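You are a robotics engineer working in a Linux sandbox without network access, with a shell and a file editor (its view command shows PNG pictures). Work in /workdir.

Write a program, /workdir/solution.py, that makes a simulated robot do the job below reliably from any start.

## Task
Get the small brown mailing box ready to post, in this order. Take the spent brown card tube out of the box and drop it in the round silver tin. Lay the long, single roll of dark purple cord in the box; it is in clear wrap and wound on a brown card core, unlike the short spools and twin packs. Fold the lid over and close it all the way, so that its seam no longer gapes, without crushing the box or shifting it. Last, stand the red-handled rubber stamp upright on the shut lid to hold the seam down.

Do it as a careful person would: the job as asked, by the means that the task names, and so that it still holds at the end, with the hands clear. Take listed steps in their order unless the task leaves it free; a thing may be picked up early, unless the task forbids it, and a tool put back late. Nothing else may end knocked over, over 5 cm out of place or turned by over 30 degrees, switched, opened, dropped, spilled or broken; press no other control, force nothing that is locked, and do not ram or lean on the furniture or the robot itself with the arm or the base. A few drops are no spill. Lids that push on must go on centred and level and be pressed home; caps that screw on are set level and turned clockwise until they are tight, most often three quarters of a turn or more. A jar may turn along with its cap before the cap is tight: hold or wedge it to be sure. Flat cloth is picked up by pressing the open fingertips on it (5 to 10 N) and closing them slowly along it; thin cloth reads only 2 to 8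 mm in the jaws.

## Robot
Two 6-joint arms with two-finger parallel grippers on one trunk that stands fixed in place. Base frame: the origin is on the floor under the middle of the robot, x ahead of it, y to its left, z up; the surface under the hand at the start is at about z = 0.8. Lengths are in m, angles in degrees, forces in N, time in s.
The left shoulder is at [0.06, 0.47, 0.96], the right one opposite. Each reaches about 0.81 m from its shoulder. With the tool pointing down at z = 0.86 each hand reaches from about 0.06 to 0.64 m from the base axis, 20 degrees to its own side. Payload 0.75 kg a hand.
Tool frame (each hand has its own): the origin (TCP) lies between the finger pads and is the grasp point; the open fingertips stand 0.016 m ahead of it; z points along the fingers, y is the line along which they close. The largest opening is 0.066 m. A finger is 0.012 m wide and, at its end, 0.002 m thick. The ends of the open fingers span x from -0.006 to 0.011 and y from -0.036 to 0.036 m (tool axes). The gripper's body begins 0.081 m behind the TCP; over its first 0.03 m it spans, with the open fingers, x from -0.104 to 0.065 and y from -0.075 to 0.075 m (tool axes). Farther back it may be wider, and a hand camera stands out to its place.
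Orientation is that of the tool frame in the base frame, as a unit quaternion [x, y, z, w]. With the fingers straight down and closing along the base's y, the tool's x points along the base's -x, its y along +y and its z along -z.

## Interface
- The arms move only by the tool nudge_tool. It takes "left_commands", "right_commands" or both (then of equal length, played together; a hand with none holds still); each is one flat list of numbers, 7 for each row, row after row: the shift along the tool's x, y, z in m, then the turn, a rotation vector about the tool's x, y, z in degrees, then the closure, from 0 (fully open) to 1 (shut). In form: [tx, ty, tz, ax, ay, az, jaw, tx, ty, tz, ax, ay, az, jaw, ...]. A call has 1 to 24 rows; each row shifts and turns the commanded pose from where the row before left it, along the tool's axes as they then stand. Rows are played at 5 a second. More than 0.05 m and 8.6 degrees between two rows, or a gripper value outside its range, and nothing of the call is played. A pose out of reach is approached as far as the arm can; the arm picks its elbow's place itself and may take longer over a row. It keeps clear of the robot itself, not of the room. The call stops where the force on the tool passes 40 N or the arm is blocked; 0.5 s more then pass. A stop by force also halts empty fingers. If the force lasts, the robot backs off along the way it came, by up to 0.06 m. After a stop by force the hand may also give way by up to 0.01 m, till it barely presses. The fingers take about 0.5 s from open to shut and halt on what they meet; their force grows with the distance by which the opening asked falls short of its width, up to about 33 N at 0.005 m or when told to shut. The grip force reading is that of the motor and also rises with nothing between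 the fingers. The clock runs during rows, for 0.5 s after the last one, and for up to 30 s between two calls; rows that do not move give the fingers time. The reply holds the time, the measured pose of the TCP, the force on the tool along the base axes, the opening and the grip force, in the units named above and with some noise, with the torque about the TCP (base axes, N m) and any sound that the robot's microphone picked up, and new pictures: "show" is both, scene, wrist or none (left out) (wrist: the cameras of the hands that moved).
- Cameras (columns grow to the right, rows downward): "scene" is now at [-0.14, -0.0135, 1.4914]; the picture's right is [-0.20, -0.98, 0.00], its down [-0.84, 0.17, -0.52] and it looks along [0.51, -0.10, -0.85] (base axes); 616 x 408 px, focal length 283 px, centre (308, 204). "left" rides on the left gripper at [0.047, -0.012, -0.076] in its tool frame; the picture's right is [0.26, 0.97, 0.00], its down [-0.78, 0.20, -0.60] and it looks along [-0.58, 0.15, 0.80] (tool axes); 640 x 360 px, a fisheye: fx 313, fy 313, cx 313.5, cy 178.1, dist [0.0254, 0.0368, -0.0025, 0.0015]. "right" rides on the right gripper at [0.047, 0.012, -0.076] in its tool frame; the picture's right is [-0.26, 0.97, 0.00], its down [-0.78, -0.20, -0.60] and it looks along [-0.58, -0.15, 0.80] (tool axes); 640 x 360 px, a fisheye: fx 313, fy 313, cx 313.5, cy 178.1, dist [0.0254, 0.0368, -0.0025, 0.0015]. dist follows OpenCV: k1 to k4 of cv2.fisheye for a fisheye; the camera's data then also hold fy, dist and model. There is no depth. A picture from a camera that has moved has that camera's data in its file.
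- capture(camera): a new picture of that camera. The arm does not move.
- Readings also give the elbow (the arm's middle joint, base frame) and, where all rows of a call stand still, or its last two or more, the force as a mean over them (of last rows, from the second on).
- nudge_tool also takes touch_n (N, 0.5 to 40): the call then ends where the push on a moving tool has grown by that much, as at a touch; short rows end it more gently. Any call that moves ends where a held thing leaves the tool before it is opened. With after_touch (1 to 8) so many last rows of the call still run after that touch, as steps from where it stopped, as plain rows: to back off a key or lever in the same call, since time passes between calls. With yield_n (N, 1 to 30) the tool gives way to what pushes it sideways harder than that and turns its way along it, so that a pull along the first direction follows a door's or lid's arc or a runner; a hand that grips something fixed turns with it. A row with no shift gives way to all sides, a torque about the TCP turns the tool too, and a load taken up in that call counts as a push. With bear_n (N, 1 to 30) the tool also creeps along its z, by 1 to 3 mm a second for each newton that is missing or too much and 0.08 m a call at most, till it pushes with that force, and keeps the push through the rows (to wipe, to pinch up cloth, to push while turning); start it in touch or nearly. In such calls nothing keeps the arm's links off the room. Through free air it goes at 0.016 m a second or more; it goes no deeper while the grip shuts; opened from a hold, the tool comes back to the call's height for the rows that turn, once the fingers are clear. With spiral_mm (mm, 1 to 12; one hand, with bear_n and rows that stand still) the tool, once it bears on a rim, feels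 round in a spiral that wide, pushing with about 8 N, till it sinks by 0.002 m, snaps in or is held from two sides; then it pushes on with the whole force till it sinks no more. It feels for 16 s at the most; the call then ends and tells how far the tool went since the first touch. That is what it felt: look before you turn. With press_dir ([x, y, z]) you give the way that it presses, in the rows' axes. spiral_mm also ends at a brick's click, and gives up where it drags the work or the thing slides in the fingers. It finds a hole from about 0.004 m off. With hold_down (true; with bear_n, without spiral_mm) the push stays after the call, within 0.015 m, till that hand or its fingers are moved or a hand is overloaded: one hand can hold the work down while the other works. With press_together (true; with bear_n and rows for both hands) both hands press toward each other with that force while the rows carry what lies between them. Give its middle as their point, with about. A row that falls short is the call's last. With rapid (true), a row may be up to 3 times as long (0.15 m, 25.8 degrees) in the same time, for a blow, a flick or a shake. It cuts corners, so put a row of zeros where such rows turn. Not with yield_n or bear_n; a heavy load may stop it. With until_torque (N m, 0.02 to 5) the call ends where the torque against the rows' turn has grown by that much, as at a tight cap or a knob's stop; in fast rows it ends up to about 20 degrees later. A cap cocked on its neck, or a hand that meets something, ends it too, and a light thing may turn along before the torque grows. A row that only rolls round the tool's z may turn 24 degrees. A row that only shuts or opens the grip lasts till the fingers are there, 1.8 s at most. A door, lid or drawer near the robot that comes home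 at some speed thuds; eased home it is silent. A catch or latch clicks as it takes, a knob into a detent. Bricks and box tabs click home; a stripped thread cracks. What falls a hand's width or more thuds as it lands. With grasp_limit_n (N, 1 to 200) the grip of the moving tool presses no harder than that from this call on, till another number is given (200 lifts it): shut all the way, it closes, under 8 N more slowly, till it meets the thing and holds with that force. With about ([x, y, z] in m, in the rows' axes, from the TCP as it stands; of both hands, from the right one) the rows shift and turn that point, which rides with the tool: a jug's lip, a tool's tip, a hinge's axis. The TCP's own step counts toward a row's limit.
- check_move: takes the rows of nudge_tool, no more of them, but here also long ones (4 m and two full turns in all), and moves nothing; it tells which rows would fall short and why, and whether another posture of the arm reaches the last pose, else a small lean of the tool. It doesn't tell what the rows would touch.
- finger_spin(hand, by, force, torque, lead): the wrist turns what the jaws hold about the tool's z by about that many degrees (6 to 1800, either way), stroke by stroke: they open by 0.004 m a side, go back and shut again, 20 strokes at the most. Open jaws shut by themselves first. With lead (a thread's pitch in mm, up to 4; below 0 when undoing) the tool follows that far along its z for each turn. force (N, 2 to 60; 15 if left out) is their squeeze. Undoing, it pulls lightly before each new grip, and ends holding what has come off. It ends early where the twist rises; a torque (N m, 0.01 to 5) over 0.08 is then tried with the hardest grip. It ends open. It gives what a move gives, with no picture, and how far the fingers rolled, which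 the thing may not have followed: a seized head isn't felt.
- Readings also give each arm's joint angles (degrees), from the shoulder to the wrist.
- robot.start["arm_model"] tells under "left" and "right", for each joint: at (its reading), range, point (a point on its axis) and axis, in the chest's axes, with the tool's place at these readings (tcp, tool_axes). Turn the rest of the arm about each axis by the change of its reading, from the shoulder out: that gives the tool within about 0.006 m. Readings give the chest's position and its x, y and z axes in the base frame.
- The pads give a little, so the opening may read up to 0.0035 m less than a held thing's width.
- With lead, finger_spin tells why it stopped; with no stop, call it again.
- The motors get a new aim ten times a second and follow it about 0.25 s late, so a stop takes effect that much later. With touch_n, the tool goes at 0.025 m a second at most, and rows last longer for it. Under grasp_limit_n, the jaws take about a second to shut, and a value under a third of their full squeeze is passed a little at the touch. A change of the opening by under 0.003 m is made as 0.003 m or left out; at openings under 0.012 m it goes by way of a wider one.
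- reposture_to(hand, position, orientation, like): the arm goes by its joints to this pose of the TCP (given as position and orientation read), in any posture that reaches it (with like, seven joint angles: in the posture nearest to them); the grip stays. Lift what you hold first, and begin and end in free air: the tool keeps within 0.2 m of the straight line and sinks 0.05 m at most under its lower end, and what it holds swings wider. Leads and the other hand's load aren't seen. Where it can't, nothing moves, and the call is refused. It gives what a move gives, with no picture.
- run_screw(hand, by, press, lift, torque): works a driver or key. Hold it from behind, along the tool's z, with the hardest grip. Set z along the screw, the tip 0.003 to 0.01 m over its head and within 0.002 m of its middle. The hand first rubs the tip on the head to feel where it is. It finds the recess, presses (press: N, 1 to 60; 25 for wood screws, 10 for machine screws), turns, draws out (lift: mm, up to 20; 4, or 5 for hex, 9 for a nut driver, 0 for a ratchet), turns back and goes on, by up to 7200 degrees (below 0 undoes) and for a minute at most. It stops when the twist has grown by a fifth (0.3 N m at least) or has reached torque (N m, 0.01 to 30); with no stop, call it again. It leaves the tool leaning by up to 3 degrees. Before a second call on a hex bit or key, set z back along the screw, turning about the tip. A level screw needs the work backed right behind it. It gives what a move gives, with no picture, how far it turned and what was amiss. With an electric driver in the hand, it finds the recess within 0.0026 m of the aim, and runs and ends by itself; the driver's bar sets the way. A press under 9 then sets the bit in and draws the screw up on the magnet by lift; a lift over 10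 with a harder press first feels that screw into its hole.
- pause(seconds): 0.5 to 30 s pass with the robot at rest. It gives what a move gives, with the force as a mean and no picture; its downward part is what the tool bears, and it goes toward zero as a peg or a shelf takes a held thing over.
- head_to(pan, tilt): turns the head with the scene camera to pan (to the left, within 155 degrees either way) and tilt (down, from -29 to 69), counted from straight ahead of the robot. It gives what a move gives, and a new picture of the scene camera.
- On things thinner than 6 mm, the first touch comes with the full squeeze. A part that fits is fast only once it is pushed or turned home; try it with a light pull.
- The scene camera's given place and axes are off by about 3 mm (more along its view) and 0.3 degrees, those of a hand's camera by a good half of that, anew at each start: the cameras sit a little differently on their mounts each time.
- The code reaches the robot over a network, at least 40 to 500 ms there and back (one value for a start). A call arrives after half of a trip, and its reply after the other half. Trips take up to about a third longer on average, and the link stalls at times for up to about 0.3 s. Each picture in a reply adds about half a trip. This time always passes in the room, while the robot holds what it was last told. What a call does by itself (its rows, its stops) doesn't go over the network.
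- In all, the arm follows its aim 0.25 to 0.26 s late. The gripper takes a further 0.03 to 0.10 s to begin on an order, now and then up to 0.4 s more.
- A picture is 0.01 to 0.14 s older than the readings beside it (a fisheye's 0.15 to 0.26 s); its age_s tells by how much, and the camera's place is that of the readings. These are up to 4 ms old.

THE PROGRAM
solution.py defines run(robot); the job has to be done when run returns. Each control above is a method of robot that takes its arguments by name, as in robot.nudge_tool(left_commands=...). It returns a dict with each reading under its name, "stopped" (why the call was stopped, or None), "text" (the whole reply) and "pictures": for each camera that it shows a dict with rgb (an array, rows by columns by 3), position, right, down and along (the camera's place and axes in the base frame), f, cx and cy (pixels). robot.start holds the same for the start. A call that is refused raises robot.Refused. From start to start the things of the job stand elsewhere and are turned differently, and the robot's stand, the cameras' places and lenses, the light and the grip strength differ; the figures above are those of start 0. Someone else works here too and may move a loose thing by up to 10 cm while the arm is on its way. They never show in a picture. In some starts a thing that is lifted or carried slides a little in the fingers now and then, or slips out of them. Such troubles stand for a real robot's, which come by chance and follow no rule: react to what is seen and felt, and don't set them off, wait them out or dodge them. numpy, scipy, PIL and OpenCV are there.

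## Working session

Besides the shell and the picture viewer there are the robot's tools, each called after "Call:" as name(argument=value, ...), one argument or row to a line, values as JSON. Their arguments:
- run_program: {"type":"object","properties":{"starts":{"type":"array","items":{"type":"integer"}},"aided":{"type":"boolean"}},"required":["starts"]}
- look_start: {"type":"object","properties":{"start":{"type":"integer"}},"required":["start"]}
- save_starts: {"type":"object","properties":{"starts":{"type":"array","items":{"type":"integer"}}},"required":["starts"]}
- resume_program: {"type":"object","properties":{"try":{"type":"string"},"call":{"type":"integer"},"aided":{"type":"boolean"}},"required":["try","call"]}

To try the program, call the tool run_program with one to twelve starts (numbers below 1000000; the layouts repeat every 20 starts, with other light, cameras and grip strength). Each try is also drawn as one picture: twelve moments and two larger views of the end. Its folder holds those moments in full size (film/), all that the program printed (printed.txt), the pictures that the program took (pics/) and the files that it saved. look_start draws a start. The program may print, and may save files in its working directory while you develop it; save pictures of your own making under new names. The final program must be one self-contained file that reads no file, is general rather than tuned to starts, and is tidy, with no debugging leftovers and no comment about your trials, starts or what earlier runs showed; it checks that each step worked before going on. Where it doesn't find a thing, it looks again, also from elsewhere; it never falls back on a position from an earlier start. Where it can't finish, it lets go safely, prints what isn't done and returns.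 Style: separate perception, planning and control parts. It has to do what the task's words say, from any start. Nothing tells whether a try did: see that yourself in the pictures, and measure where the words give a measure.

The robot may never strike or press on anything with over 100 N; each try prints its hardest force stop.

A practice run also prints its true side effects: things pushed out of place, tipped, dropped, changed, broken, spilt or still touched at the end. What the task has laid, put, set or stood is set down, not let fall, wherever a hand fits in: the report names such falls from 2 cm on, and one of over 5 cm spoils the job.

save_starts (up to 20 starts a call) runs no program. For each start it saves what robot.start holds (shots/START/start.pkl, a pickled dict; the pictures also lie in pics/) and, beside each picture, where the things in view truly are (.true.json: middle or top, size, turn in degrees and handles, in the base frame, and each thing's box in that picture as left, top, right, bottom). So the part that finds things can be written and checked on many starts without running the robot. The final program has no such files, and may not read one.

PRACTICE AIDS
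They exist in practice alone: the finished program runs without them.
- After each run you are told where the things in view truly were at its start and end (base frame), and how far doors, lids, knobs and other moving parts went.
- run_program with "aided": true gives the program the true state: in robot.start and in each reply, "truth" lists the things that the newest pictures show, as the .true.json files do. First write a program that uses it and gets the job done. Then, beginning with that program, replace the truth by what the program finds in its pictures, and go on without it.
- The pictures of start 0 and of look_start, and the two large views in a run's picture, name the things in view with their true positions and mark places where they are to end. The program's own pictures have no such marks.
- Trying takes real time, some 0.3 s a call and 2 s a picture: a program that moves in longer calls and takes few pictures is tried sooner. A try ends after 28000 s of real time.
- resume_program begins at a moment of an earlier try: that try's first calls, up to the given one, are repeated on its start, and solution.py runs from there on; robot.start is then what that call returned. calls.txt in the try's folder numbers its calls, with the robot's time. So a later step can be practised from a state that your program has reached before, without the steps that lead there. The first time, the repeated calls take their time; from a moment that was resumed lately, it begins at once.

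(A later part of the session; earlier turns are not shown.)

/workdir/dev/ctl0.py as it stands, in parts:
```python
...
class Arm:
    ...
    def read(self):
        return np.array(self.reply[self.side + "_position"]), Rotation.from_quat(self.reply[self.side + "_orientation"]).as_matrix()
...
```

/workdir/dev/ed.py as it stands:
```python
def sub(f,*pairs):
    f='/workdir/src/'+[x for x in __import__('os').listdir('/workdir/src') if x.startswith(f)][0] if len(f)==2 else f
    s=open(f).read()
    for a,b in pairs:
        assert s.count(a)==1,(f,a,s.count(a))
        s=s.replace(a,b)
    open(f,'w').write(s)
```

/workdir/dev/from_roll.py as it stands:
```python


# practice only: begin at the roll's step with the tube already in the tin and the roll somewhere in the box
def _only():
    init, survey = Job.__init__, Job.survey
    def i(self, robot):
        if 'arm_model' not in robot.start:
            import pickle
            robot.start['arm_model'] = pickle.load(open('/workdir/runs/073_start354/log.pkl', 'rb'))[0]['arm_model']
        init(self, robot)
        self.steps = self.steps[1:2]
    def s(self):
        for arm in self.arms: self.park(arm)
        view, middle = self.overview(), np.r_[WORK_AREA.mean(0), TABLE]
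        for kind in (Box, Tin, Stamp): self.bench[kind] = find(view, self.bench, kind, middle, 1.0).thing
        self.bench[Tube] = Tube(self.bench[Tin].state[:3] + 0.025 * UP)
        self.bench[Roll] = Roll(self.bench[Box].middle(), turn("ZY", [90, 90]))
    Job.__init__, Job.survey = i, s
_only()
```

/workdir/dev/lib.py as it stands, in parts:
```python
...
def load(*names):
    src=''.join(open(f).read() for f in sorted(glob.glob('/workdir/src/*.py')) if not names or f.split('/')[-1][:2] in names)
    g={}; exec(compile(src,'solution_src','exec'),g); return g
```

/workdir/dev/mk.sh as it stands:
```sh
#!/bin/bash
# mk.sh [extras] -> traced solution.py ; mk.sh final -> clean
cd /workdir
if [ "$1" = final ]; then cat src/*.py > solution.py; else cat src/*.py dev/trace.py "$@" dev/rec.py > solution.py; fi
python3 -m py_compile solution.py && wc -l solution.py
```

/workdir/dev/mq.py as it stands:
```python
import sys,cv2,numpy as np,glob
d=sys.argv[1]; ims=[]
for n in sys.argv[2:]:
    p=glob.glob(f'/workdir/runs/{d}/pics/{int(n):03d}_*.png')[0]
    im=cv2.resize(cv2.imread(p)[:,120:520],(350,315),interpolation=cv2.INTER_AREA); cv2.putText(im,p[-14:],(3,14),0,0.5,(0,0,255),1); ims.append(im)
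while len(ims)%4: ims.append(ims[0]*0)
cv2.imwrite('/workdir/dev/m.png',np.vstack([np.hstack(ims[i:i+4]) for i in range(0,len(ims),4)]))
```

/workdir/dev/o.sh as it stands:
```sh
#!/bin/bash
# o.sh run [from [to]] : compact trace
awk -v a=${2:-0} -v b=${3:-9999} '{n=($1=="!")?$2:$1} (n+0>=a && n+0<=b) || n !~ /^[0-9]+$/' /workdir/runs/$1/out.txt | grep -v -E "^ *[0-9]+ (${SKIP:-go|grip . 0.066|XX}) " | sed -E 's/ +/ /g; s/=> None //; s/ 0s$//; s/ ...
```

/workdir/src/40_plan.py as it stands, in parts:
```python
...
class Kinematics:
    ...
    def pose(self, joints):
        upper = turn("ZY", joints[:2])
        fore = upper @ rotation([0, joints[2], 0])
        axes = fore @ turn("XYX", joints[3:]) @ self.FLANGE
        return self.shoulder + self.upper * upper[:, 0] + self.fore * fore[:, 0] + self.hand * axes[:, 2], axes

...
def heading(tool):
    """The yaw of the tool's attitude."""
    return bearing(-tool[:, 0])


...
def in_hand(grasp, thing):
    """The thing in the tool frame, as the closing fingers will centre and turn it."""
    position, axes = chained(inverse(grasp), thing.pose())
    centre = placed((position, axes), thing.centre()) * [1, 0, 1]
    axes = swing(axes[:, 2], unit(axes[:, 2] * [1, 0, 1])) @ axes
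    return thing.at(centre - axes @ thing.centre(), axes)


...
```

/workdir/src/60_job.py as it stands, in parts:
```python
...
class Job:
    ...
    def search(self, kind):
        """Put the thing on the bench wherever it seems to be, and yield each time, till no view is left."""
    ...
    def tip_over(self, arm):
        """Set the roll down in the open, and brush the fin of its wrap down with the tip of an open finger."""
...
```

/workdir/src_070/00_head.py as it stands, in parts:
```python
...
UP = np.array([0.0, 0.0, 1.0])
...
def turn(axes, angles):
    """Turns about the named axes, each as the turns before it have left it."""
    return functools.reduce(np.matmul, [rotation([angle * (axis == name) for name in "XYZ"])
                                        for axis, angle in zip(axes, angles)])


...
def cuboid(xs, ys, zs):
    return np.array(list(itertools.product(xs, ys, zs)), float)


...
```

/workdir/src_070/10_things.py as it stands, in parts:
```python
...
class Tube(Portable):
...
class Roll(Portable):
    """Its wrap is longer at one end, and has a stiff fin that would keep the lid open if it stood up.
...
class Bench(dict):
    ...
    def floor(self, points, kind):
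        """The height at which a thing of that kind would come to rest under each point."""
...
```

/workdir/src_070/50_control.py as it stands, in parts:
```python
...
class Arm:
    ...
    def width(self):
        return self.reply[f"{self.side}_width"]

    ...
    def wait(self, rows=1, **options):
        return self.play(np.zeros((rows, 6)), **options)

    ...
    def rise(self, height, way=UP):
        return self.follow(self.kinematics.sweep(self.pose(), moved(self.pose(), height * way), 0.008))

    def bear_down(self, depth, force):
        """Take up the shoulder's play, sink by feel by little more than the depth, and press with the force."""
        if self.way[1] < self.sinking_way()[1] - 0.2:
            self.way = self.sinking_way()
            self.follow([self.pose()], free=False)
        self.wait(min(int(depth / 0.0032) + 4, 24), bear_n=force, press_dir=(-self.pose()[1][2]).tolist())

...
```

```bash
cd /workdir; cat > dev/sk.py <<'EOF'
import re,glob,sys,numpy as np
for f in sorted(sum((glob.glob(f'/workdir/runs/{p}_*/out.txt') for p in sys.argv[1:]),[])):
    L=open(f).read().splitlines()
    for i,l in enumerate(L):
        if re.match(r'\s*\d+ lower ',l) and ' bear_down ' in L[i-1]:
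            z=lambda s: float(re.search(r' at \[([^]]*)\]',s).group(1).split()[2])
            rel=float(re.search(r'\(\[([^]]*)\]',l).group(1).split()[2])
            prev=[x for x in L[:i-1] if ' at [' in x][-1]
            nxt=[x for x in L[i:] if ' grip ' in x][0]
            print(f[-20:-8], 'from %.4f to %.4f release %.3f gap %.1f mm, after opening %.4f'%(z(prev),z(L[i-1]),rel,(z(L[i-1])-rel)*1e3,z(nxt)), re.search(r'F\[[^]]*\]',L[i-1]).group(0), re.search(r' w\S+',L[i-1]).group(0))
EOF
python3 dev/sk.py 069 070
```

```text
069_start312 from 0.9245 to 0.9053 release 0.909 gap -3.7 mm, after opening 0.9026 F[3. 6. 8.]  w0.024
069_start313 from 0.9180 to 0.9061 release 0.905 gap 1.1 mm, after opening 0.9060 F[4. 6. 9.]  w0.024
069_start314 from 0.9173 to 0.9024 release 0.904 gap -1.6 mm, after opening 0.9014 F[-5. -6.  5.]  w0.023
069_start315 from 0.9176 to 0.9069 release 0.904 gap 2.9 mm, after opening 0.9027 F[2. 4. 9.]  w0.023
069_start316 from 0.9223 to 0.9058 release 0.907 gap -1.2 mm, after opening 0.9059 F[4. 6. 9.]  w0.023
069_start317 from 0.9204 to 0.9061 release 0.905 gap 1.1 mm, after opening 0.9063 F[-0. -1.  9.]  w0.024
069_start318 from 0.9190 to 0.9106 release 0.906 gap 4.6 mm, after opening 0.9077 F[-2. -0.  5.]  w0.024
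069_start319 from 0.8705 to 0.8595 release 0.857 gap 2.5 mm, after opening 0.8595 F[0. 0. 7.]  w0.023
069_start319 from 0.9175 to 0.9048 release 0.904 gap 0.8 mm, after opening 0.9029 F[ 4. -5.  8.]  w0.024
069_start320 from 0.9178 to 0.9056 release 0.905 gap 0.6 mm, after opening 0.9007 F[2. 4. 8.]  w0.023
069_start321 from 0.9171 to 0.9057 release 0.904 gap 1.7 mm, after opening 0.9057 F[-4. -4.  6.]  w0.024
069_start322 from 0.9290 to 0.9089 release 0.911 gap -2.1 mm, after opening 0.9090 F[-2. -1.  6.]  w0.024
069_start323 from 0.9161 to 0.9039 release 0.902 gap 1.9 mm, after opening 0.9038 F[-10. -12.   3.]  w0.023
070_start324 from 0.9163 to 0.9038 release 0.903 gap 0.8 mm, after opening 0.9037 F[4. 4. 8.]  w0.023
070_start325 from 0.9192 to 0.9089 release 0.906 gap 2.9 mm, after opening 0.9095 F[-0.  1.  8.]  w0.024
070_start326 from 0.9203 to 0.9075 release 0.905 gap 2.5 mm, after opening 0.9076 F[-0. -1.  6.]  w0.025
070_start327 from 0.9165 to 0.9050 release 0.903 gap 2.0 mm, after opening 0.9049 F[ 0. -1.  4.]  w0.024
070_start328 from 0.9200 to 0.9128 release 0.906 gap 6.8 mm, after opening 0.9086 F[-1. -0.  7.]  w0.024
070_start329 from 0.9189 to 0.9069 release 0.904 gap 2.9 mm, after opening 0.9041 F[-1. -1.  8.]  w0.024
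070_start330 from 0.9204 to 0.9052 release 0.905 gap 0.2 mm, after opening 0.9013 F[ 4. -4. 10.]  w0.024
070_start331 from 0.9183 to 0.9072 release 0.903 gap 4.2 mm, after opening 0.9039 F[-5. -5.  4.]  w0.024
070_start332 from 0.9209 to 0.9080 release 0.908 gap 0.0 mm, after opening 0.9045 F[2. 4. 8.]  w0.024
070_start333 from 0.9176 to 0.9016 release 0.904 gap -2.4 mm, after opening 0.9015 F[2. 0. 8.]  w0.022
070_start334 from 0.9167 to 0.9026 release 0.902 gap 0.6 mm, after opening 0.9007 F[-3. -3.  4.]  w0.024
070_start335 from 0.9194 to 0.9141 release 0.905 gap 9.1 mm, after opening 0.9096 F[1. 0. 7.]  w0.024
```

```bash
cd /workdir/dev; cat > e_tmp.py <<'EOF'
from ed import sub
sub('50',
('''    def push(self, shift):
''','''    def sink(self, depth):
        """Let the load down by feel till it sinks no more, or has passed the depth."""
        bottom = self.pose()[0][2] - depth
        for _ in range(8):
            height = self.pose()[0][2]
            self.bear_down(max(height - bottom, 0.02), 3)
            if not bottom < self.pose()[0][2] < height - 0.002:
                break

    def push(self, shift):
'''))
sub('60',
('''        for depth in np.arange(point[2] - self.bench.floor(point, type(arm.load)), 0, -0.06):
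            arm.bear_down(depth, 3)
''','''        arm.sink(point[2] - self.bench.floor(point, type(arm.load)))
'''),
('''            arm.bear_down(arm.pose()[0][2] - release[0][2] + 0.008, 3)
''','''            arm.sink(arm.pose()[0][2] - release[0][2] + 0.002)
'''),
('TABLE + 2 * Roll.RADIUS:','TABLE + 2.5 * Roll.RADIUS:'))
EOF
python3 e_tmp.py; rm e_tmp.py
cat > swing.py <<'EOF'


# practice only: take the on-edge roll off centre and ease the grip once it is lifted, to rehearse a swung load
def _swing():
    grips, pick, state = Roll.GRIPS, Job.pick, {}
    Roll.GRIPS = cuboid((-0.03, 0.03, 0.022, -0.022), (0, -0.007, 0.007), (0.005, 0.009))
    def p(self, arm, kind, grasp, misses):
        got = pick(self, arm, kind, grasp, misses)
        if got and not state:
            state['done'] = True; Roll.GRIPS = grips
            arm.rise(0.03)
            arm.wait(10, grasp_limit_n=1); arm.wait(4, grasp_limit_n=28)
            print(' %3d SWING at %s w %.4f' % (len(REC.log) - 1, arm.pose()[0].round(3), arm.width()))
        return got
    Job.pick = p
_swing()
EOF
cd ..; bash dev/mk.sh dev/from_roll.py dev/swing.py
```

```text
1908 solution.py
```

Call:
resume_program(
  try="072_start354",
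  call=114,
)

```text
start 354: the program ran to its end; ended at 389 s after 66 calls; force stops 0; side effects: none; picture: runs/075_start354/film.png
truly, at the start (base frame, m): spent card core middle [0.39, 0.0, 0.825], turned -90.0 degrees; scrap tin top [0.395, -0.237, 0.804], turned 3.0 degrees; wrapped purple cone middle [0.444, 0.176, 0.815], turned -90.0 degrees; mailing box top [0.39, 0.0, 0.804], turned 90.0 degrees; mailing box lid middle [0.318, 0.0, 0.901], turned to 110.0 degrees (shut 0.0, open 115.0); rubber stamp middle [0.451, -0.36, 0.839], turned 31.0 degrees; mailing box top top [0.314, 0.0, 0.905], turned 90.0 degrees; scrap tin middle [0.395, -0.237, 0.825], turned 3.0 degrees; kraft mailing box middle [0.39, 0.0, 0.821], turned 90.0 degrees; bench scale tare button middle [0.544, -0.255, 0.819], slid to -0.0 (shut 0.0, open 0.002); jade blue cord spool middle [0.603, 0.059, 0.922], turned -90.0 degrees; navy twin pack middle [0.562, -0.06, 0.814], turned -93.0 degrees; whale-fall blue cord spool middle [0.603, 0.089, 0.922], turned -90.0 degrees; prussian blue cord spool middle [0.603, 0.118, 0.922], turned -90.0 degrees; iceland blue cord spool middle [0.603, 0.148, 0.922], turned -90.0 degrees; kraft sample tray middle [0.62, 0.08, 0.944], turned -90.0 degrees
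truly, at the end (base frame, m): spent card core middle [0.388, -0.24, 0.825], turned -178.0 degrees; scrap tin top [0.395, -0.237, 0.804], turned 3.0 degrees; wrapped purple cone middle [0.383, -0.013, 0.817], turned -1.0 degrees; mailing box top [0.393, -0.003, 0.804], turned 90.0 degrees; mailing box lid middle [0.316, -0.004, 0.899], turned to 115.0 degrees (shut 0.0, open 115.0); rubber stamp middle [0.451, -0.36, 0.839], turned 31.0 degrees; mailing box top top [0.311, -0.004, 0.903], turned 90.0 degrees; sponge middle [0.32, -0.6, 0.816]; scrap tin middle [0.395, -0.237, 0.825], turned 3.0 degrees; spray bottle trigger middle [0.388, -0.807, 1.025], turned to -0.0 degrees (shut 0.0, open 20.0); empty bobbin middle [0.525, 0.59, 0.822], turned 70.0 degrees; wrapped ivory spool middle [0.554, 0.443, 0.814], turned 46.0 degrees; wrapped coral spool middle [0.538, 0.336, 0.814], turned 72.0 degrees; wrapped lilac spool middle [0.527, 0.291, 0.814], turned 174.0 degrees; red cord sample sachet middle [0.55, -0.565, 0.801], turned -86.0 degrees; blue cord cone middle [0.605, 0.5, 0.862], turned -90.0 degrees
truly, parts that move: mailing box lid turns from 0 (shut) to 115 (open) degrees: 110 at the start, 110 to 115 on the way, 115 at the end; bench scale tare button slides from 0 (shut) to 2 (open) mm: -0 at the start, -0 to -0 on the way, -0 at the end; spray bottle trigger turns from 0 (shut) to 20 (open) degrees: -0 at the start, -0 to -0 on the way, -0 at the end
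The box is ready to post.
```

```bash
cd /workdir; SKIP='find_in_hand|has_moved|note_slip|settle|find|align' bash dev/o.sh 075_start354 7 45 | sed -E 's/ e\[[^]]*\]//; s/ [0-9]+s$//; s/ s\[.*//' | cut -c1-150; cd dev; python3 mq.py 075_start354 $(ls ../runs/075_start354/pics/*left.png | xargs -n1 basename | cut -c1-3 | sed 's/^0*//' | tail -8)
```

```text
 7 read_label Roll?[.3942 .0193 .8191] z[.41 .91 0] => Roll?[.3942 .0193 .8191] z[-.41 -.91 -0]
 7 plan_lift => T(15.9 L ([.386 0 .824] <66,-14,0>) -> ([.386 0 .824] <66,-14,0>) Box)
 8 grip L .054 at [.3853 .0593 .9489] w.054 F[-1 2 2]
 10 travel L ([.39 .009 .863] <66,-14,0>)
 12 go L ([.388 .006 .848] <66,-14,0>) .006 => True at [.3876 .0055 .8489] w.054 F[4 -4 6]
 13 go L ([.386 0 .832] <66,-14,0>) => True at [.3842 .0019 .8295] w.054 F[-4 8 4]
 14 bear_down L .020 3 at [.3861 -.0009 .8224] w.053 F[2 -1 8]
 14 feel_floor L .804 => True at [.3861 -.0009 .821] w.053 F[2 -1 8]
 15 grip L 0 28.000 at [.3851 -.0012 .8209] w.028 F[7 -8 9]
 17 rise L .025 => True at [.3853 .0006 .8447] w.026 F[-2 2 -9]
 17 pick L Roll ([.386 0 .824] <66,-14,0>) 0 => True
 18 rise L .030 => True at [.3829 -.0014 .8751] w.026 F[-2 3 -8]
 20 SWING at [.384 -.002 .881] w .0261
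 25 travel L ([.389 .139 .883] <60,-15,0>)
 28 bear_down L .081 3 at [.3883 .1413 .8309] w.026 F[1 -2 6]
 29 bear_down L .029 3 at [.3896 .1407 .8214] w.026 F[1 -1 8]
 30 bear_down L .020 3 at [.3894 .1408 .821] w.026 F[1 -2 8]
 31 grip L .050 at [.3887 .1413 .8188] w.050 F[0 -1 7]
 32 rise L .040 [0 0 1] => True at [.39 .1427 .8571] w.050 F[-3 3 -8]
 32 set_down L [0 0 1]
 32 put L <65,-15,0> => True
 32 put_aside L => True
 33 grip L .066 at [.3903 .142 .8585] w.066 F[5 -5 -6]
 34 go L ([.39 .142 .852] <60,-14,0>) => True at [.3904 .1425 .8515] w.066 F[4 -3 6]
 36 go L ([.321 .182 .851] <60,-14,0>) .003 => True at [.3203 .1828 .8515] w.066 F[12 -10 -3]
 37 rise L .040 => True at [.3191 .1829 .892] w.066 F[-1 2 -10]
 37 tip_over L
 40 travel L ([.358 .163 .919] <66,-10,0>)
 40 grip L .066 at [.3571 .1635 .9177] w.066 F[-11 11 -3]
 41 read_label Roll?[.3722 .176 .8149] z[.47 .88 -0] => Roll?[.3722 .176 .8149] z[-.47 -.88 0]
 41 plan_move => T(9.8 L ([.374 .178 .823] <-118,18,0>) -> ([.386 .001 .83] <-87,18,-8>) Box)
 41 grip L .066 at [.3578 .1632 .9183] w.066 F[-11 11 -3]
 43 travel L ([.379 .189 .861] <-118,18,0>)
 45 go L ([.377 .185 .847] <-118,18,0>) .006 => True at [.3774 .1858 .8473] w.066 F[4 -2 6]
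The box is ready to post.
```

```bash
cd /workdir; grep -m2 "align" runs/074_start354/out.txt | cut -c1-200; cat > dev/held.py <<'EOF'


# practice only: begin with the on-edge roll in the left hand, just lifted in the box
def _held():
    import pickle
    init = Job.__init__
    def i(self, robot):
        robot.start['arm_model'] = pickle.load(open('/workdir/runs/073_start354/log.pkl', 'rb'))[0]['arm_model']
        init(self, robot)
        self.steps = self.steps[1:]
    def s(self):
        log = pickle.load(open('/workdir/runs/074_start354/log.pkl', 'rb'))
        seen = [x for d in log for x in d.get('seen', [])]
        for kind, x in zip((Box, Tin, Stamp), seen[:3]):
            t = kind(); t.state, t.axes = x[2][1].copy(), x[2][2]; self.bench[kind] = t
        self.bench[Tube] = Tube(self.bench[Tin].state[:3] + 0.025 * UP)
        arm = self.arms[0]
        arm.offsets = self.calibrations[arm] = [x for x in seen if x[0] == 'align'][0][3]
        arm.jaw = 1.0
        self.bench[Roll] = Roll(arm.pose()[0], turn("ZY", [heading(arm.pose()[1]), 90]))
        arm.load, arm.taken_at = in_hand(arm.pose(), self.bench[Roll]), arm.width()
        self.tip_over(arm)
    Job.__init__, Job.survey = i, s
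_held()
EOF
bash dev/mk.sh dev/held.py
```

```text
   5 align  => S(1.00 Box[0.3846 0.0021] yaw -0.4 lid 113.9) d[-0. -1.  2.] e[ 0.4 -0.7  0.9 -1.5 -1.1 -1.2] 1s
   7 align  => S(0.94 Box[0.3847 0.0019] yaw -0.1 lid 116.6) d[-1. -1. -1.] e[ 0.4 -0.7  1.  -1.7 -1.3 -1.3] 0s
1897 solution.py
```

Call:
resume_program(
  try="072_start354",
  call=137,
)

```text
start 354: the program ran to its end; ended at 478 s after 75 calls; force stops 0; side effects: none; picture: runs/076_start354/film.png
truly, at the start (base frame, m): spent card core middle [0.39, 0.0, 0.825], turned -90.0 degrees; scrap tin top [0.395, -0.237, 0.804], turned 3.0 degrees; wrapped purple cone middle [0.444, 0.176, 0.815], turned -90.0 degrees; mailing box top [0.39, 0.0, 0.804], turned 90.0 degrees; mailing box lid middle [0.318, 0.0, 0.901], turned to 110.0 degrees (shut 0.0, open 115.0); rubber stamp middle [0.451, -0.36, 0.839], turned 31.0 degrees; mailing box top top [0.314, 0.0, 0.905], turned 90.0 degrees; scrap tin middle [0.395, -0.237, 0.825], turned 3.0 degrees; kraft mailing box middle [0.39, 0.0, 0.821], turned 90.0 degrees; bench scale tare button middle [0.544, -0.255, 0.819], slid to -0.0 (shut 0.0, open 0.002); jade blue cord spool middle [0.603, 0.059, 0.922], turned -90.0 degrees; navy twin pack middle [0.562, -0.06, 0.814], turned -93.0 degrees; whale-fall blue cord spool middle [0.603, 0.089, 0.922], turned -90.0 degrees; prussian blue cord spool middle [0.603, 0.118, 0.922], turned -90.0 degrees; iceland blue cord spool middle [0.603, 0.148, 0.922], turned -90.0 degrees; kraft sample tray middle [0.62, 0.08, 0.944], turned -90.0 degrees
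truly, at the end (base frame, m): spent card core middle [0.388, -0.24, 0.825], turned -178.0 degrees; scrap tin top [0.395, -0.237, 0.804], turned 3.0 degrees; wrapped purple cone middle [0.385, 0.005, 0.816], turned -2.0 degrees; mailing box top [0.393, 0.014, 0.804], turned 92.0 degrees; mailing box lid middle [0.403, 0.014, 0.842], turned to -0.0 degrees (shut 0.0, open 115.0); rubber stamp middle [0.407, 0.011, 0.883], turned 76.0 degrees; mailing box top top [0.408, 0.014, 0.844], turned 92.0 degrees; sponge middle [0.32, -0.6, 0.816]; scrap tin middle [0.395, -0.237, 0.825], turned 3.0 degrees; spray bottle trigger middle [0.388, -0.807, 1.025], turned to -0.0 degrees (shut 0.0, open 20.0); empty bobbin middle [0.525, 0.59, 0.822], turned 70.0 degrees; wrapped ivory spool middle [0.554, 0.443, 0.814], turned 46.0 degrees; wrapped coral spool middle [0.538, 0.336, 0.814], turned 72.0 degrees; wrapped lilac spool middle [0.527, 0.291, 0.814], turned 174.0 degrees; red cord sample sachet middle [0.55, -0.565, 0.801], turned -86.0 degrees; blue cord cone middle [0.605, 0.5, 0.862], turned -90.0 degrees
truly, parts that move: mailing box lid turns from 0 (shut) to 115 (open) degrees: 110 at the start, -0 to 115 on the way, -0 at the end; bench scale tare button slides from 0 (shut) to 2 (open) mm: -0 at the start, -0 to -0 on the way, -0 at the end; spray bottle trigger turns from 0 (shut) to 20 (open) degrees: -0 at the start, -0 to -0 on the way, -0 at the end; print button slides from 0 (shut) to 2 (open) mm: -0 at the start, -0 to -0 on the way, -0 at the end; printer power switch turns from -12 (shut) to 12 (open) degrees: -12 at the start, -12 to -12 on the way, -12 at the end
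! 47 None ['heard: thud']
The box is ready to post.
```

```bash
cd /workdir; SKIP='find_in_hand|has_moved|note_slip|settle|align' bash dev/o.sh 076_start354 0 80 | sed -E 's/ e\[[^]]*\]//; s/ [0-9]+s$//; s/ s\[.*//' | cut -c1-130 | awk 'NR<=24 || /bear_down|lower/'; cd dev; python3 mq.py 076_start354 $(ls ../runs/076_start354/pics/*left.png | xargs -n1 basename | cut -c1-3 | sed 's/^0*//' | head -4)
```

```text
 2 travel L ([.4 .165 .881] <72,-18,0>)
 5 bear_down L .078 3 at [.3986 .167 .8276] w.029 F[3 -2 5]
 6 bear_down L .028 3 at [.3995 .1662 .8211] w.029 F[2 -1 7]
 7 bear_down L .021 3 at [.3995 .1662 .821] w.029 F[1 -1 8]
 8 grip L .050 at [.399 .1667 .8192] w.051 F[1 -1 3]
 9 rise L .040 [0 0 1] => True at [.3985 .1678 .8577] w.051 F[-2 1 -10]
 9 set_down L [0 0 1]
 9 put L <72,-18,0> => True
 9 put_aside L => True
 10 grip L .066 at [.3993 .1673 .8588] w.066 F[-0 -0 -8]
 11 go L ([.399 .167 .852] <72,-18,0>) => True at [.4003 .1672 .854] w.066 F[11 -8 -0]
 12 go L ([.399 .167 .852] <72,-18,0>) .006 => True at [.3993 .1678 .8515] w.066 F[1 -0 5]
 14 go L ([.323 .192 .851] <72,-17,0>) .003 => True at [.3229 .1931 .8502] w.066 F[13 -8 -4]
 15 rise L .040 => True at [.3214 .1941 .8889] w.066 F[-1 1 -10]
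 15 tip_over L
 17 travel L ([.367 .196 .921] <-108,-10,0>)
 17 grip L .066 at [.3673 .1956 .9205] w.066 F[-12 13 -3]
 18 find => S(.79 Roll?[.371 .1797 .8149] z[.26 .96 0]) d[0 -0 0]
 18 read_label Roll?[.371 .1797 .8149] z[.26 .96 0] => Roll?[.371 .1797 .8149] z[-.26 -.96 -0]
 18 plan_move => T(8.8 L ([.371 .181 .82] <-105,18,0>) -> ([.379 .004 .828] <-87,18,-8>) Box)
 18 grip L .066 at [.3674 .1955 .9207] w.066 F[-12 13 -2]
 19 travel L ([.375 .193 .858] <-105,18,0>)
 21 go L ([.373 .189 .843] <-105,18,0>) .006 => True at [.3735 .1887 .8428] w.066 F[3 -2 6]
 22 go L ([.371 .181 .828] <-105,18,0>) => True at [.3701 .1817 .8265] w.066 F[-1 2 5]
 23 bear_down L .020 3 at [.371 .1814 .8211] w.066 F[1 -1 6]
 37 lower L ([.387 .015 .828] <-86,18,-8>) => True
 48 bear_down R .006 4 at [.4248 .0124 .8589] w.000 F[6 8 10]
 69 bear_down R .020 3 at [.4078 .0065 .9029] w.024 F[6 8 10]
 69 lower R ([.407 .005 .908] <58,20,5>) => True
```

View /workdir/dev/m.png

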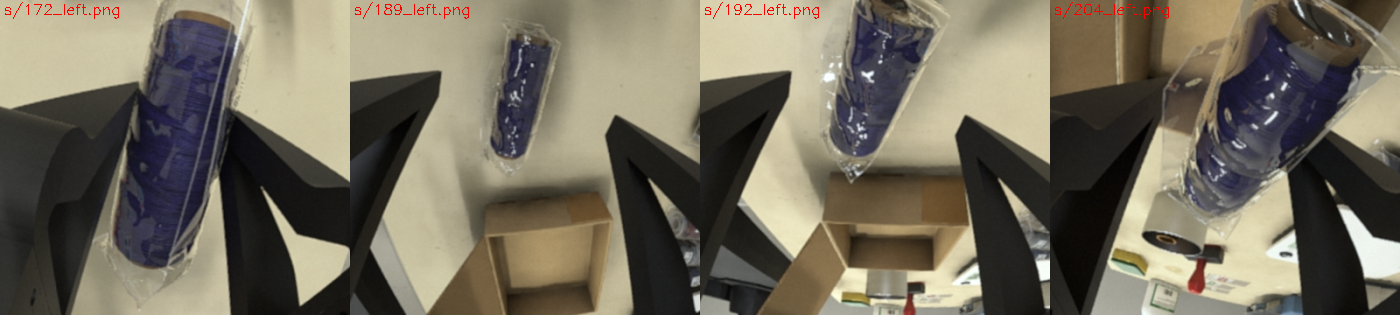

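```bash
cd /workdir; python3 - <<'EOF'
import pickle,numpy as np
log=pickle.load(open('runs/076_start354/log.pkl','rb'))
for i,d in enumerate(log[:5]):
    n,kw=d['call']
    print(i,n,len(kw.get('left_commands',[]))//7,np.round(d['left_position'],3),d['left_width'],d['left_force'],d.get('stopped'))
    if i in (1,2):
        from scipy.spatial.transform import Rotation as R
        p=np.array(log[i-1]['left_position']);A=R.from_quat(log[i-1]['left_orientation']).as_matrix()
        for r in np.reshape(kw['left_commands'],(-1,7)):
            p=p+A@r[:3];A=A@R.from_rotvec(r[3:6],degrees=True).as_matrix();print('    ',p.round(3))
EOF
grep -E "find +=> S\(.* Box" runs/076_start354/out.txt | head -3 | cut -c1-100
```

```text
0 start 0 [0.395 0.165 0.819] 0.0293 [-2.7, 0.7, 10.6] None
1 nudge_tool 4 [0.396 0.17  0.85 ] 0.0293 [-2.7, 1.1, -9.2] None
     [0.401 0.162 0.844]
     [0.402 0.162 0.855]
     [0.403 0.163 0.866]
     [0.403 0.163 0.878]
2 nudge_tool 2 [0.399 0.167 0.875] 0.0293 [-0.4, 2.0, -10.1] None
     [0.397 0.165 0.871]
     [0.398 0.166 0.875]
3 nudge_tool 1 [0.399 0.167 0.875] 0.0293 [-1.1, 1.2, -9.8] None
4 nudge_tool 1 [0.398 0.167 0.874] 0.0293 [3.9, -3.3, 4.9] None
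  32 find  => S(0.83 Box[0.3909 0.0133] yaw 1.7 lid 115.8) 0s
  35 find  => S(0.92 Box[0.3908 0.0138] yaw 2.0 lid 115.8) 0s
  53 find  => S(0.83 Box[0.395  0.0138] yaw 1.7 lid 0.8) 0s
```

Call:
resume_program(
  try="072_start354",
  call=130,
)

```text
start 354: the program ran to its end; ended at 472 s after 78 calls; force stops 0; side effects: none; picture: runs/077_start354/film.png
truly, at the start (base frame, m): spent card core middle [0.39, 0.0, 0.825], turned -90.0 degrees; scrap tin top [0.395, -0.237, 0.804], turned 3.0 degrees; wrapped purple cone middle [0.444, 0.176, 0.815], turned -90.0 degrees; mailing box top [0.39, 0.0, 0.804], turned 90.0 degrees; mailing box lid middle [0.318, 0.0, 0.901], turned to 110.0 degrees (shut 0.0, open 115.0); rubber stamp middle [0.451, -0.36, 0.839], turned 31.0 degrees; mailing box top top [0.314, 0.0, 0.905], turned 90.0 degrees; scrap tin middle [0.395, -0.237, 0.825], turned 3.0 degrees; kraft mailing box middle [0.39, 0.0, 0.821], turned 90.0 degrees; bench scale tare button middle [0.544, -0.255, 0.819], slid to -0.0 (shut 0.0, open 0.002); jade blue cord spool middle [0.603, 0.059, 0.922], turned -90.0 degrees; navy twin pack middle [0.562, -0.06, 0.814], turned -93.0 degrees; whale-fall blue cord spool middle [0.603, 0.089, 0.922], turned -90.0 degrees; prussian blue cord spool middle [0.603, 0.118, 0.922], turned -90.0 degrees; iceland blue cord spool middle [0.603, 0.148, 0.922], turned -90.0 degrees; kraft sample tray middle [0.62, 0.08, 0.944], turned -90.0 degrees
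truly, at the end (base frame, m): spent card core middle [0.388, -0.24, 0.825], turned -178.0 degrees; scrap tin top [0.395, -0.237, 0.804], turned 3.0 degrees; wrapped purple cone middle [0.385, -0.008, 0.819], turned -1.0 degrees; mailing box top [0.389, 0.002, 0.804], turned 89.0 degrees; mailing box lid middle [0.398, 0.001, 0.842], turned to -0.0 degrees (shut 0.0, open 115.0); rubber stamp middle [0.405, -0.001, 0.883], turned 73.0 degrees; mailing box top top [0.404, 0.001, 0.844], turned 89.0 degrees; sponge middle [0.32, -0.6, 0.816]; scrap tin middle [0.395, -0.237, 0.825], turned 3.0 degrees; spray bottle trigger middle [0.388, -0.807, 1.025], turned to -0.0 degrees (shut 0.0, open 20.0); empty bobbin middle [0.535, 0.545, 0.822], turned 110.0 degrees; wrapped ivory spool middle [0.554, 0.443, 0.814], turned 46.0 degrees; wrapped coral spool middle [0.538, 0.336, 0.814], turned 72.0 degrees; wrapped lilac spool middle [0.527, 0.291, 0.814], turned 174.0 degrees; red cord sample sachet middle [0.55, -0.565, 0.801], turned -86.0 degrees; blue cord cone middle [0.605, 0.5, 0.862], turned -90.0 degrees
truly, parts that move: mailing box lid turns from 0 (shut) to 115 (open) degrees: 110 at the start, -0 to 115 on the way, -0 at the end; bench scale tare button slides from 0 (shut) to 2 (open) mm: -0 at the start, -0 to -0 on the way, -0 at the end; spray bottle trigger turns from 0 (shut) to 20 (open) degrees: -0 at the start, -0 to -0 on the way, -0 at the end; print button slides from 0 (shut) to 2 (open) mm: -0 at the start, -0 to -0 on the way, -0 at the end; printer power switch turns from -12 (shut) to 12 (open) degrees: -12 at the start, -12 to -12 on the way, -12 at the end
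The box is ready to post.
```

```bash
cd /workdir; SKIP='find_in_hand|has_moved|note_slip|settle|align' bash dev/o.sh 077_start354 0 80 | sed -E 's/ e\[[^]]*\]//; s/ [0-9]+s$//; s/ s\[.*//' | cut -c1-130 | awk 'NR<=14 || /bear_down|lower|Box\[/'; python3 - <<'EOF'
import pickle,numpy as np
log=pickle.load(open('runs/077_start354/log.pkl','rb'))
for i,d in enumerate(log[:8]):
    n,kw=d['call']
    print(i,n,len(kw.get('left_commands',[]))//7,np.round(d['left_position'],3),d['left_width'],d['left_force'],d.get('stopped'))
EOF
cd dev; python3 mq.py 077_start354 $(ls ../runs/077_start354/pics/*left.png | xargs -n1 basename | cut -c1-3 | sed 's/^0*//' | head -4); ls ../runs/077_start354/pics/*.png | xargs -n1 basename | head -8; ls ../runs/076_start354/pics/*.png | xargs -n1 basename | head -4
```

```text
 5 travel L ([.4 .156 .881] <72,-14,-1>)
 7 go L ([.4 .156 .881] <72,-14,-1>) .006 => True at [.4002 .1571 .881] w.029 F[-6 5 -6]
 9 bear_down L .081 3 at [.4008 .1564 .8332] w.029 F[2 -3 6]
 10 bear_down L .033 3 at [.4015 .1563 .8212] w.029 F[2 -3 8]
 11 bear_down L .021 3 at [.4015 .1564 .8212] w.029 F[1 -2 8]
 12 grip L .050 at [.4013 .1568 .8201] w.051 F[0 -0 3]
 13 rise L .040 [0 0 1] => True at [.4014 .1582 .8597] w.051 F[-2 2 -9]
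 13 set_down L [0 0 1]
 13 put L <66,-14,-1> => True
 13 put_aside L => True
 14 grip L .066 at [.4022 .1584 .8605] w.066 F[-3 1 -8]
 15 go L ([.402 .158 .852] <72,-14,0>) => True at [.4018 .159 .8515] w.066 F[-14 9 1]
 17 go L ([.326 .184 .852] <72,-14,0>) .003 => True at [.326 .1832 .8516] w.066 F[13 -10 -4]
 18 rise L .040 => True at [.3249 .1825 .8906] w.066 F[-1 1 -9]
 26 bear_down L .021 3 at [.3748 .1701 .8204] w.066 F[-5 6 9]
 35 find => S(.89 Box[.3886 .0019] yaw -.7 lid 116.0)
 39 lower L ([.381 .002 .828] <-87,18,-8>) => True
 50 bear_down R .006 4 at [.4189 .0002 .8585] w.000 F[3 3 10]
 55 find => S(.86 Box[.3902 .0017] yaw -1.3 lid .7)
 56 find => S(.92 Box[.3902 .0018] yaw -1.3 lid .6)
 71 bear_down R .020 3 at [.4083 -.0023 .9056] w.023 F[3 4 9]
 72 bear_down R .020 3 at [.4078 -.0023 .9051] w.023 F[3 3 9]
 72 lower R ([.408 -.002 .906] <58,22,6>) => True
0 start 0 [0.391 0.018 0.846] 0.0296 [-2.8, 2.0, -9.6] None
1 nudge_tool 4 [0.396 0.021 0.918] 0.0293 [0.8, -0.9, -7.9] None
2 nudge_tool 4 [0.402 0.062 0.926] 0.0293 [17.5, -18.0, 0.7] None
3 nudge_tool 4 [0.404 0.11  0.921] 0.0293 [16.1, -15.0, -0.2] None
4 nudge_tool 4 [0.402 0.144 0.892] 0.0293 [12.2, -10.7, 0.6] None
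5 nudge_tool 2 [0.399 0.16  0.875] 0.0293 [2.1, -1.8, 2.3] None
6 nudge_tool 1 [0.399 0.16  0.875] 0.0293 [-8.0, 5.4, 0.8] None
7 nudge_tool 1 [0.4   0.158 0.879] 0.0293 [-5.6, 4.9, -6.2] None
168_left.png
185_left.png
187_left.png
199_left.png
200_scene.png
209_left.png
221_right.png
222_scene.png
172_left.png
189_left.png
192_left.png
204_left.pngxargs: basename: terminated by signal 13
xargs: basename: terminated by signal 13
```

```bash
cd /workdir; cp -r src src_078; awk 'length>120' src/*.py; bash dev/mk.sh
```

```text
1873 solution.py
```

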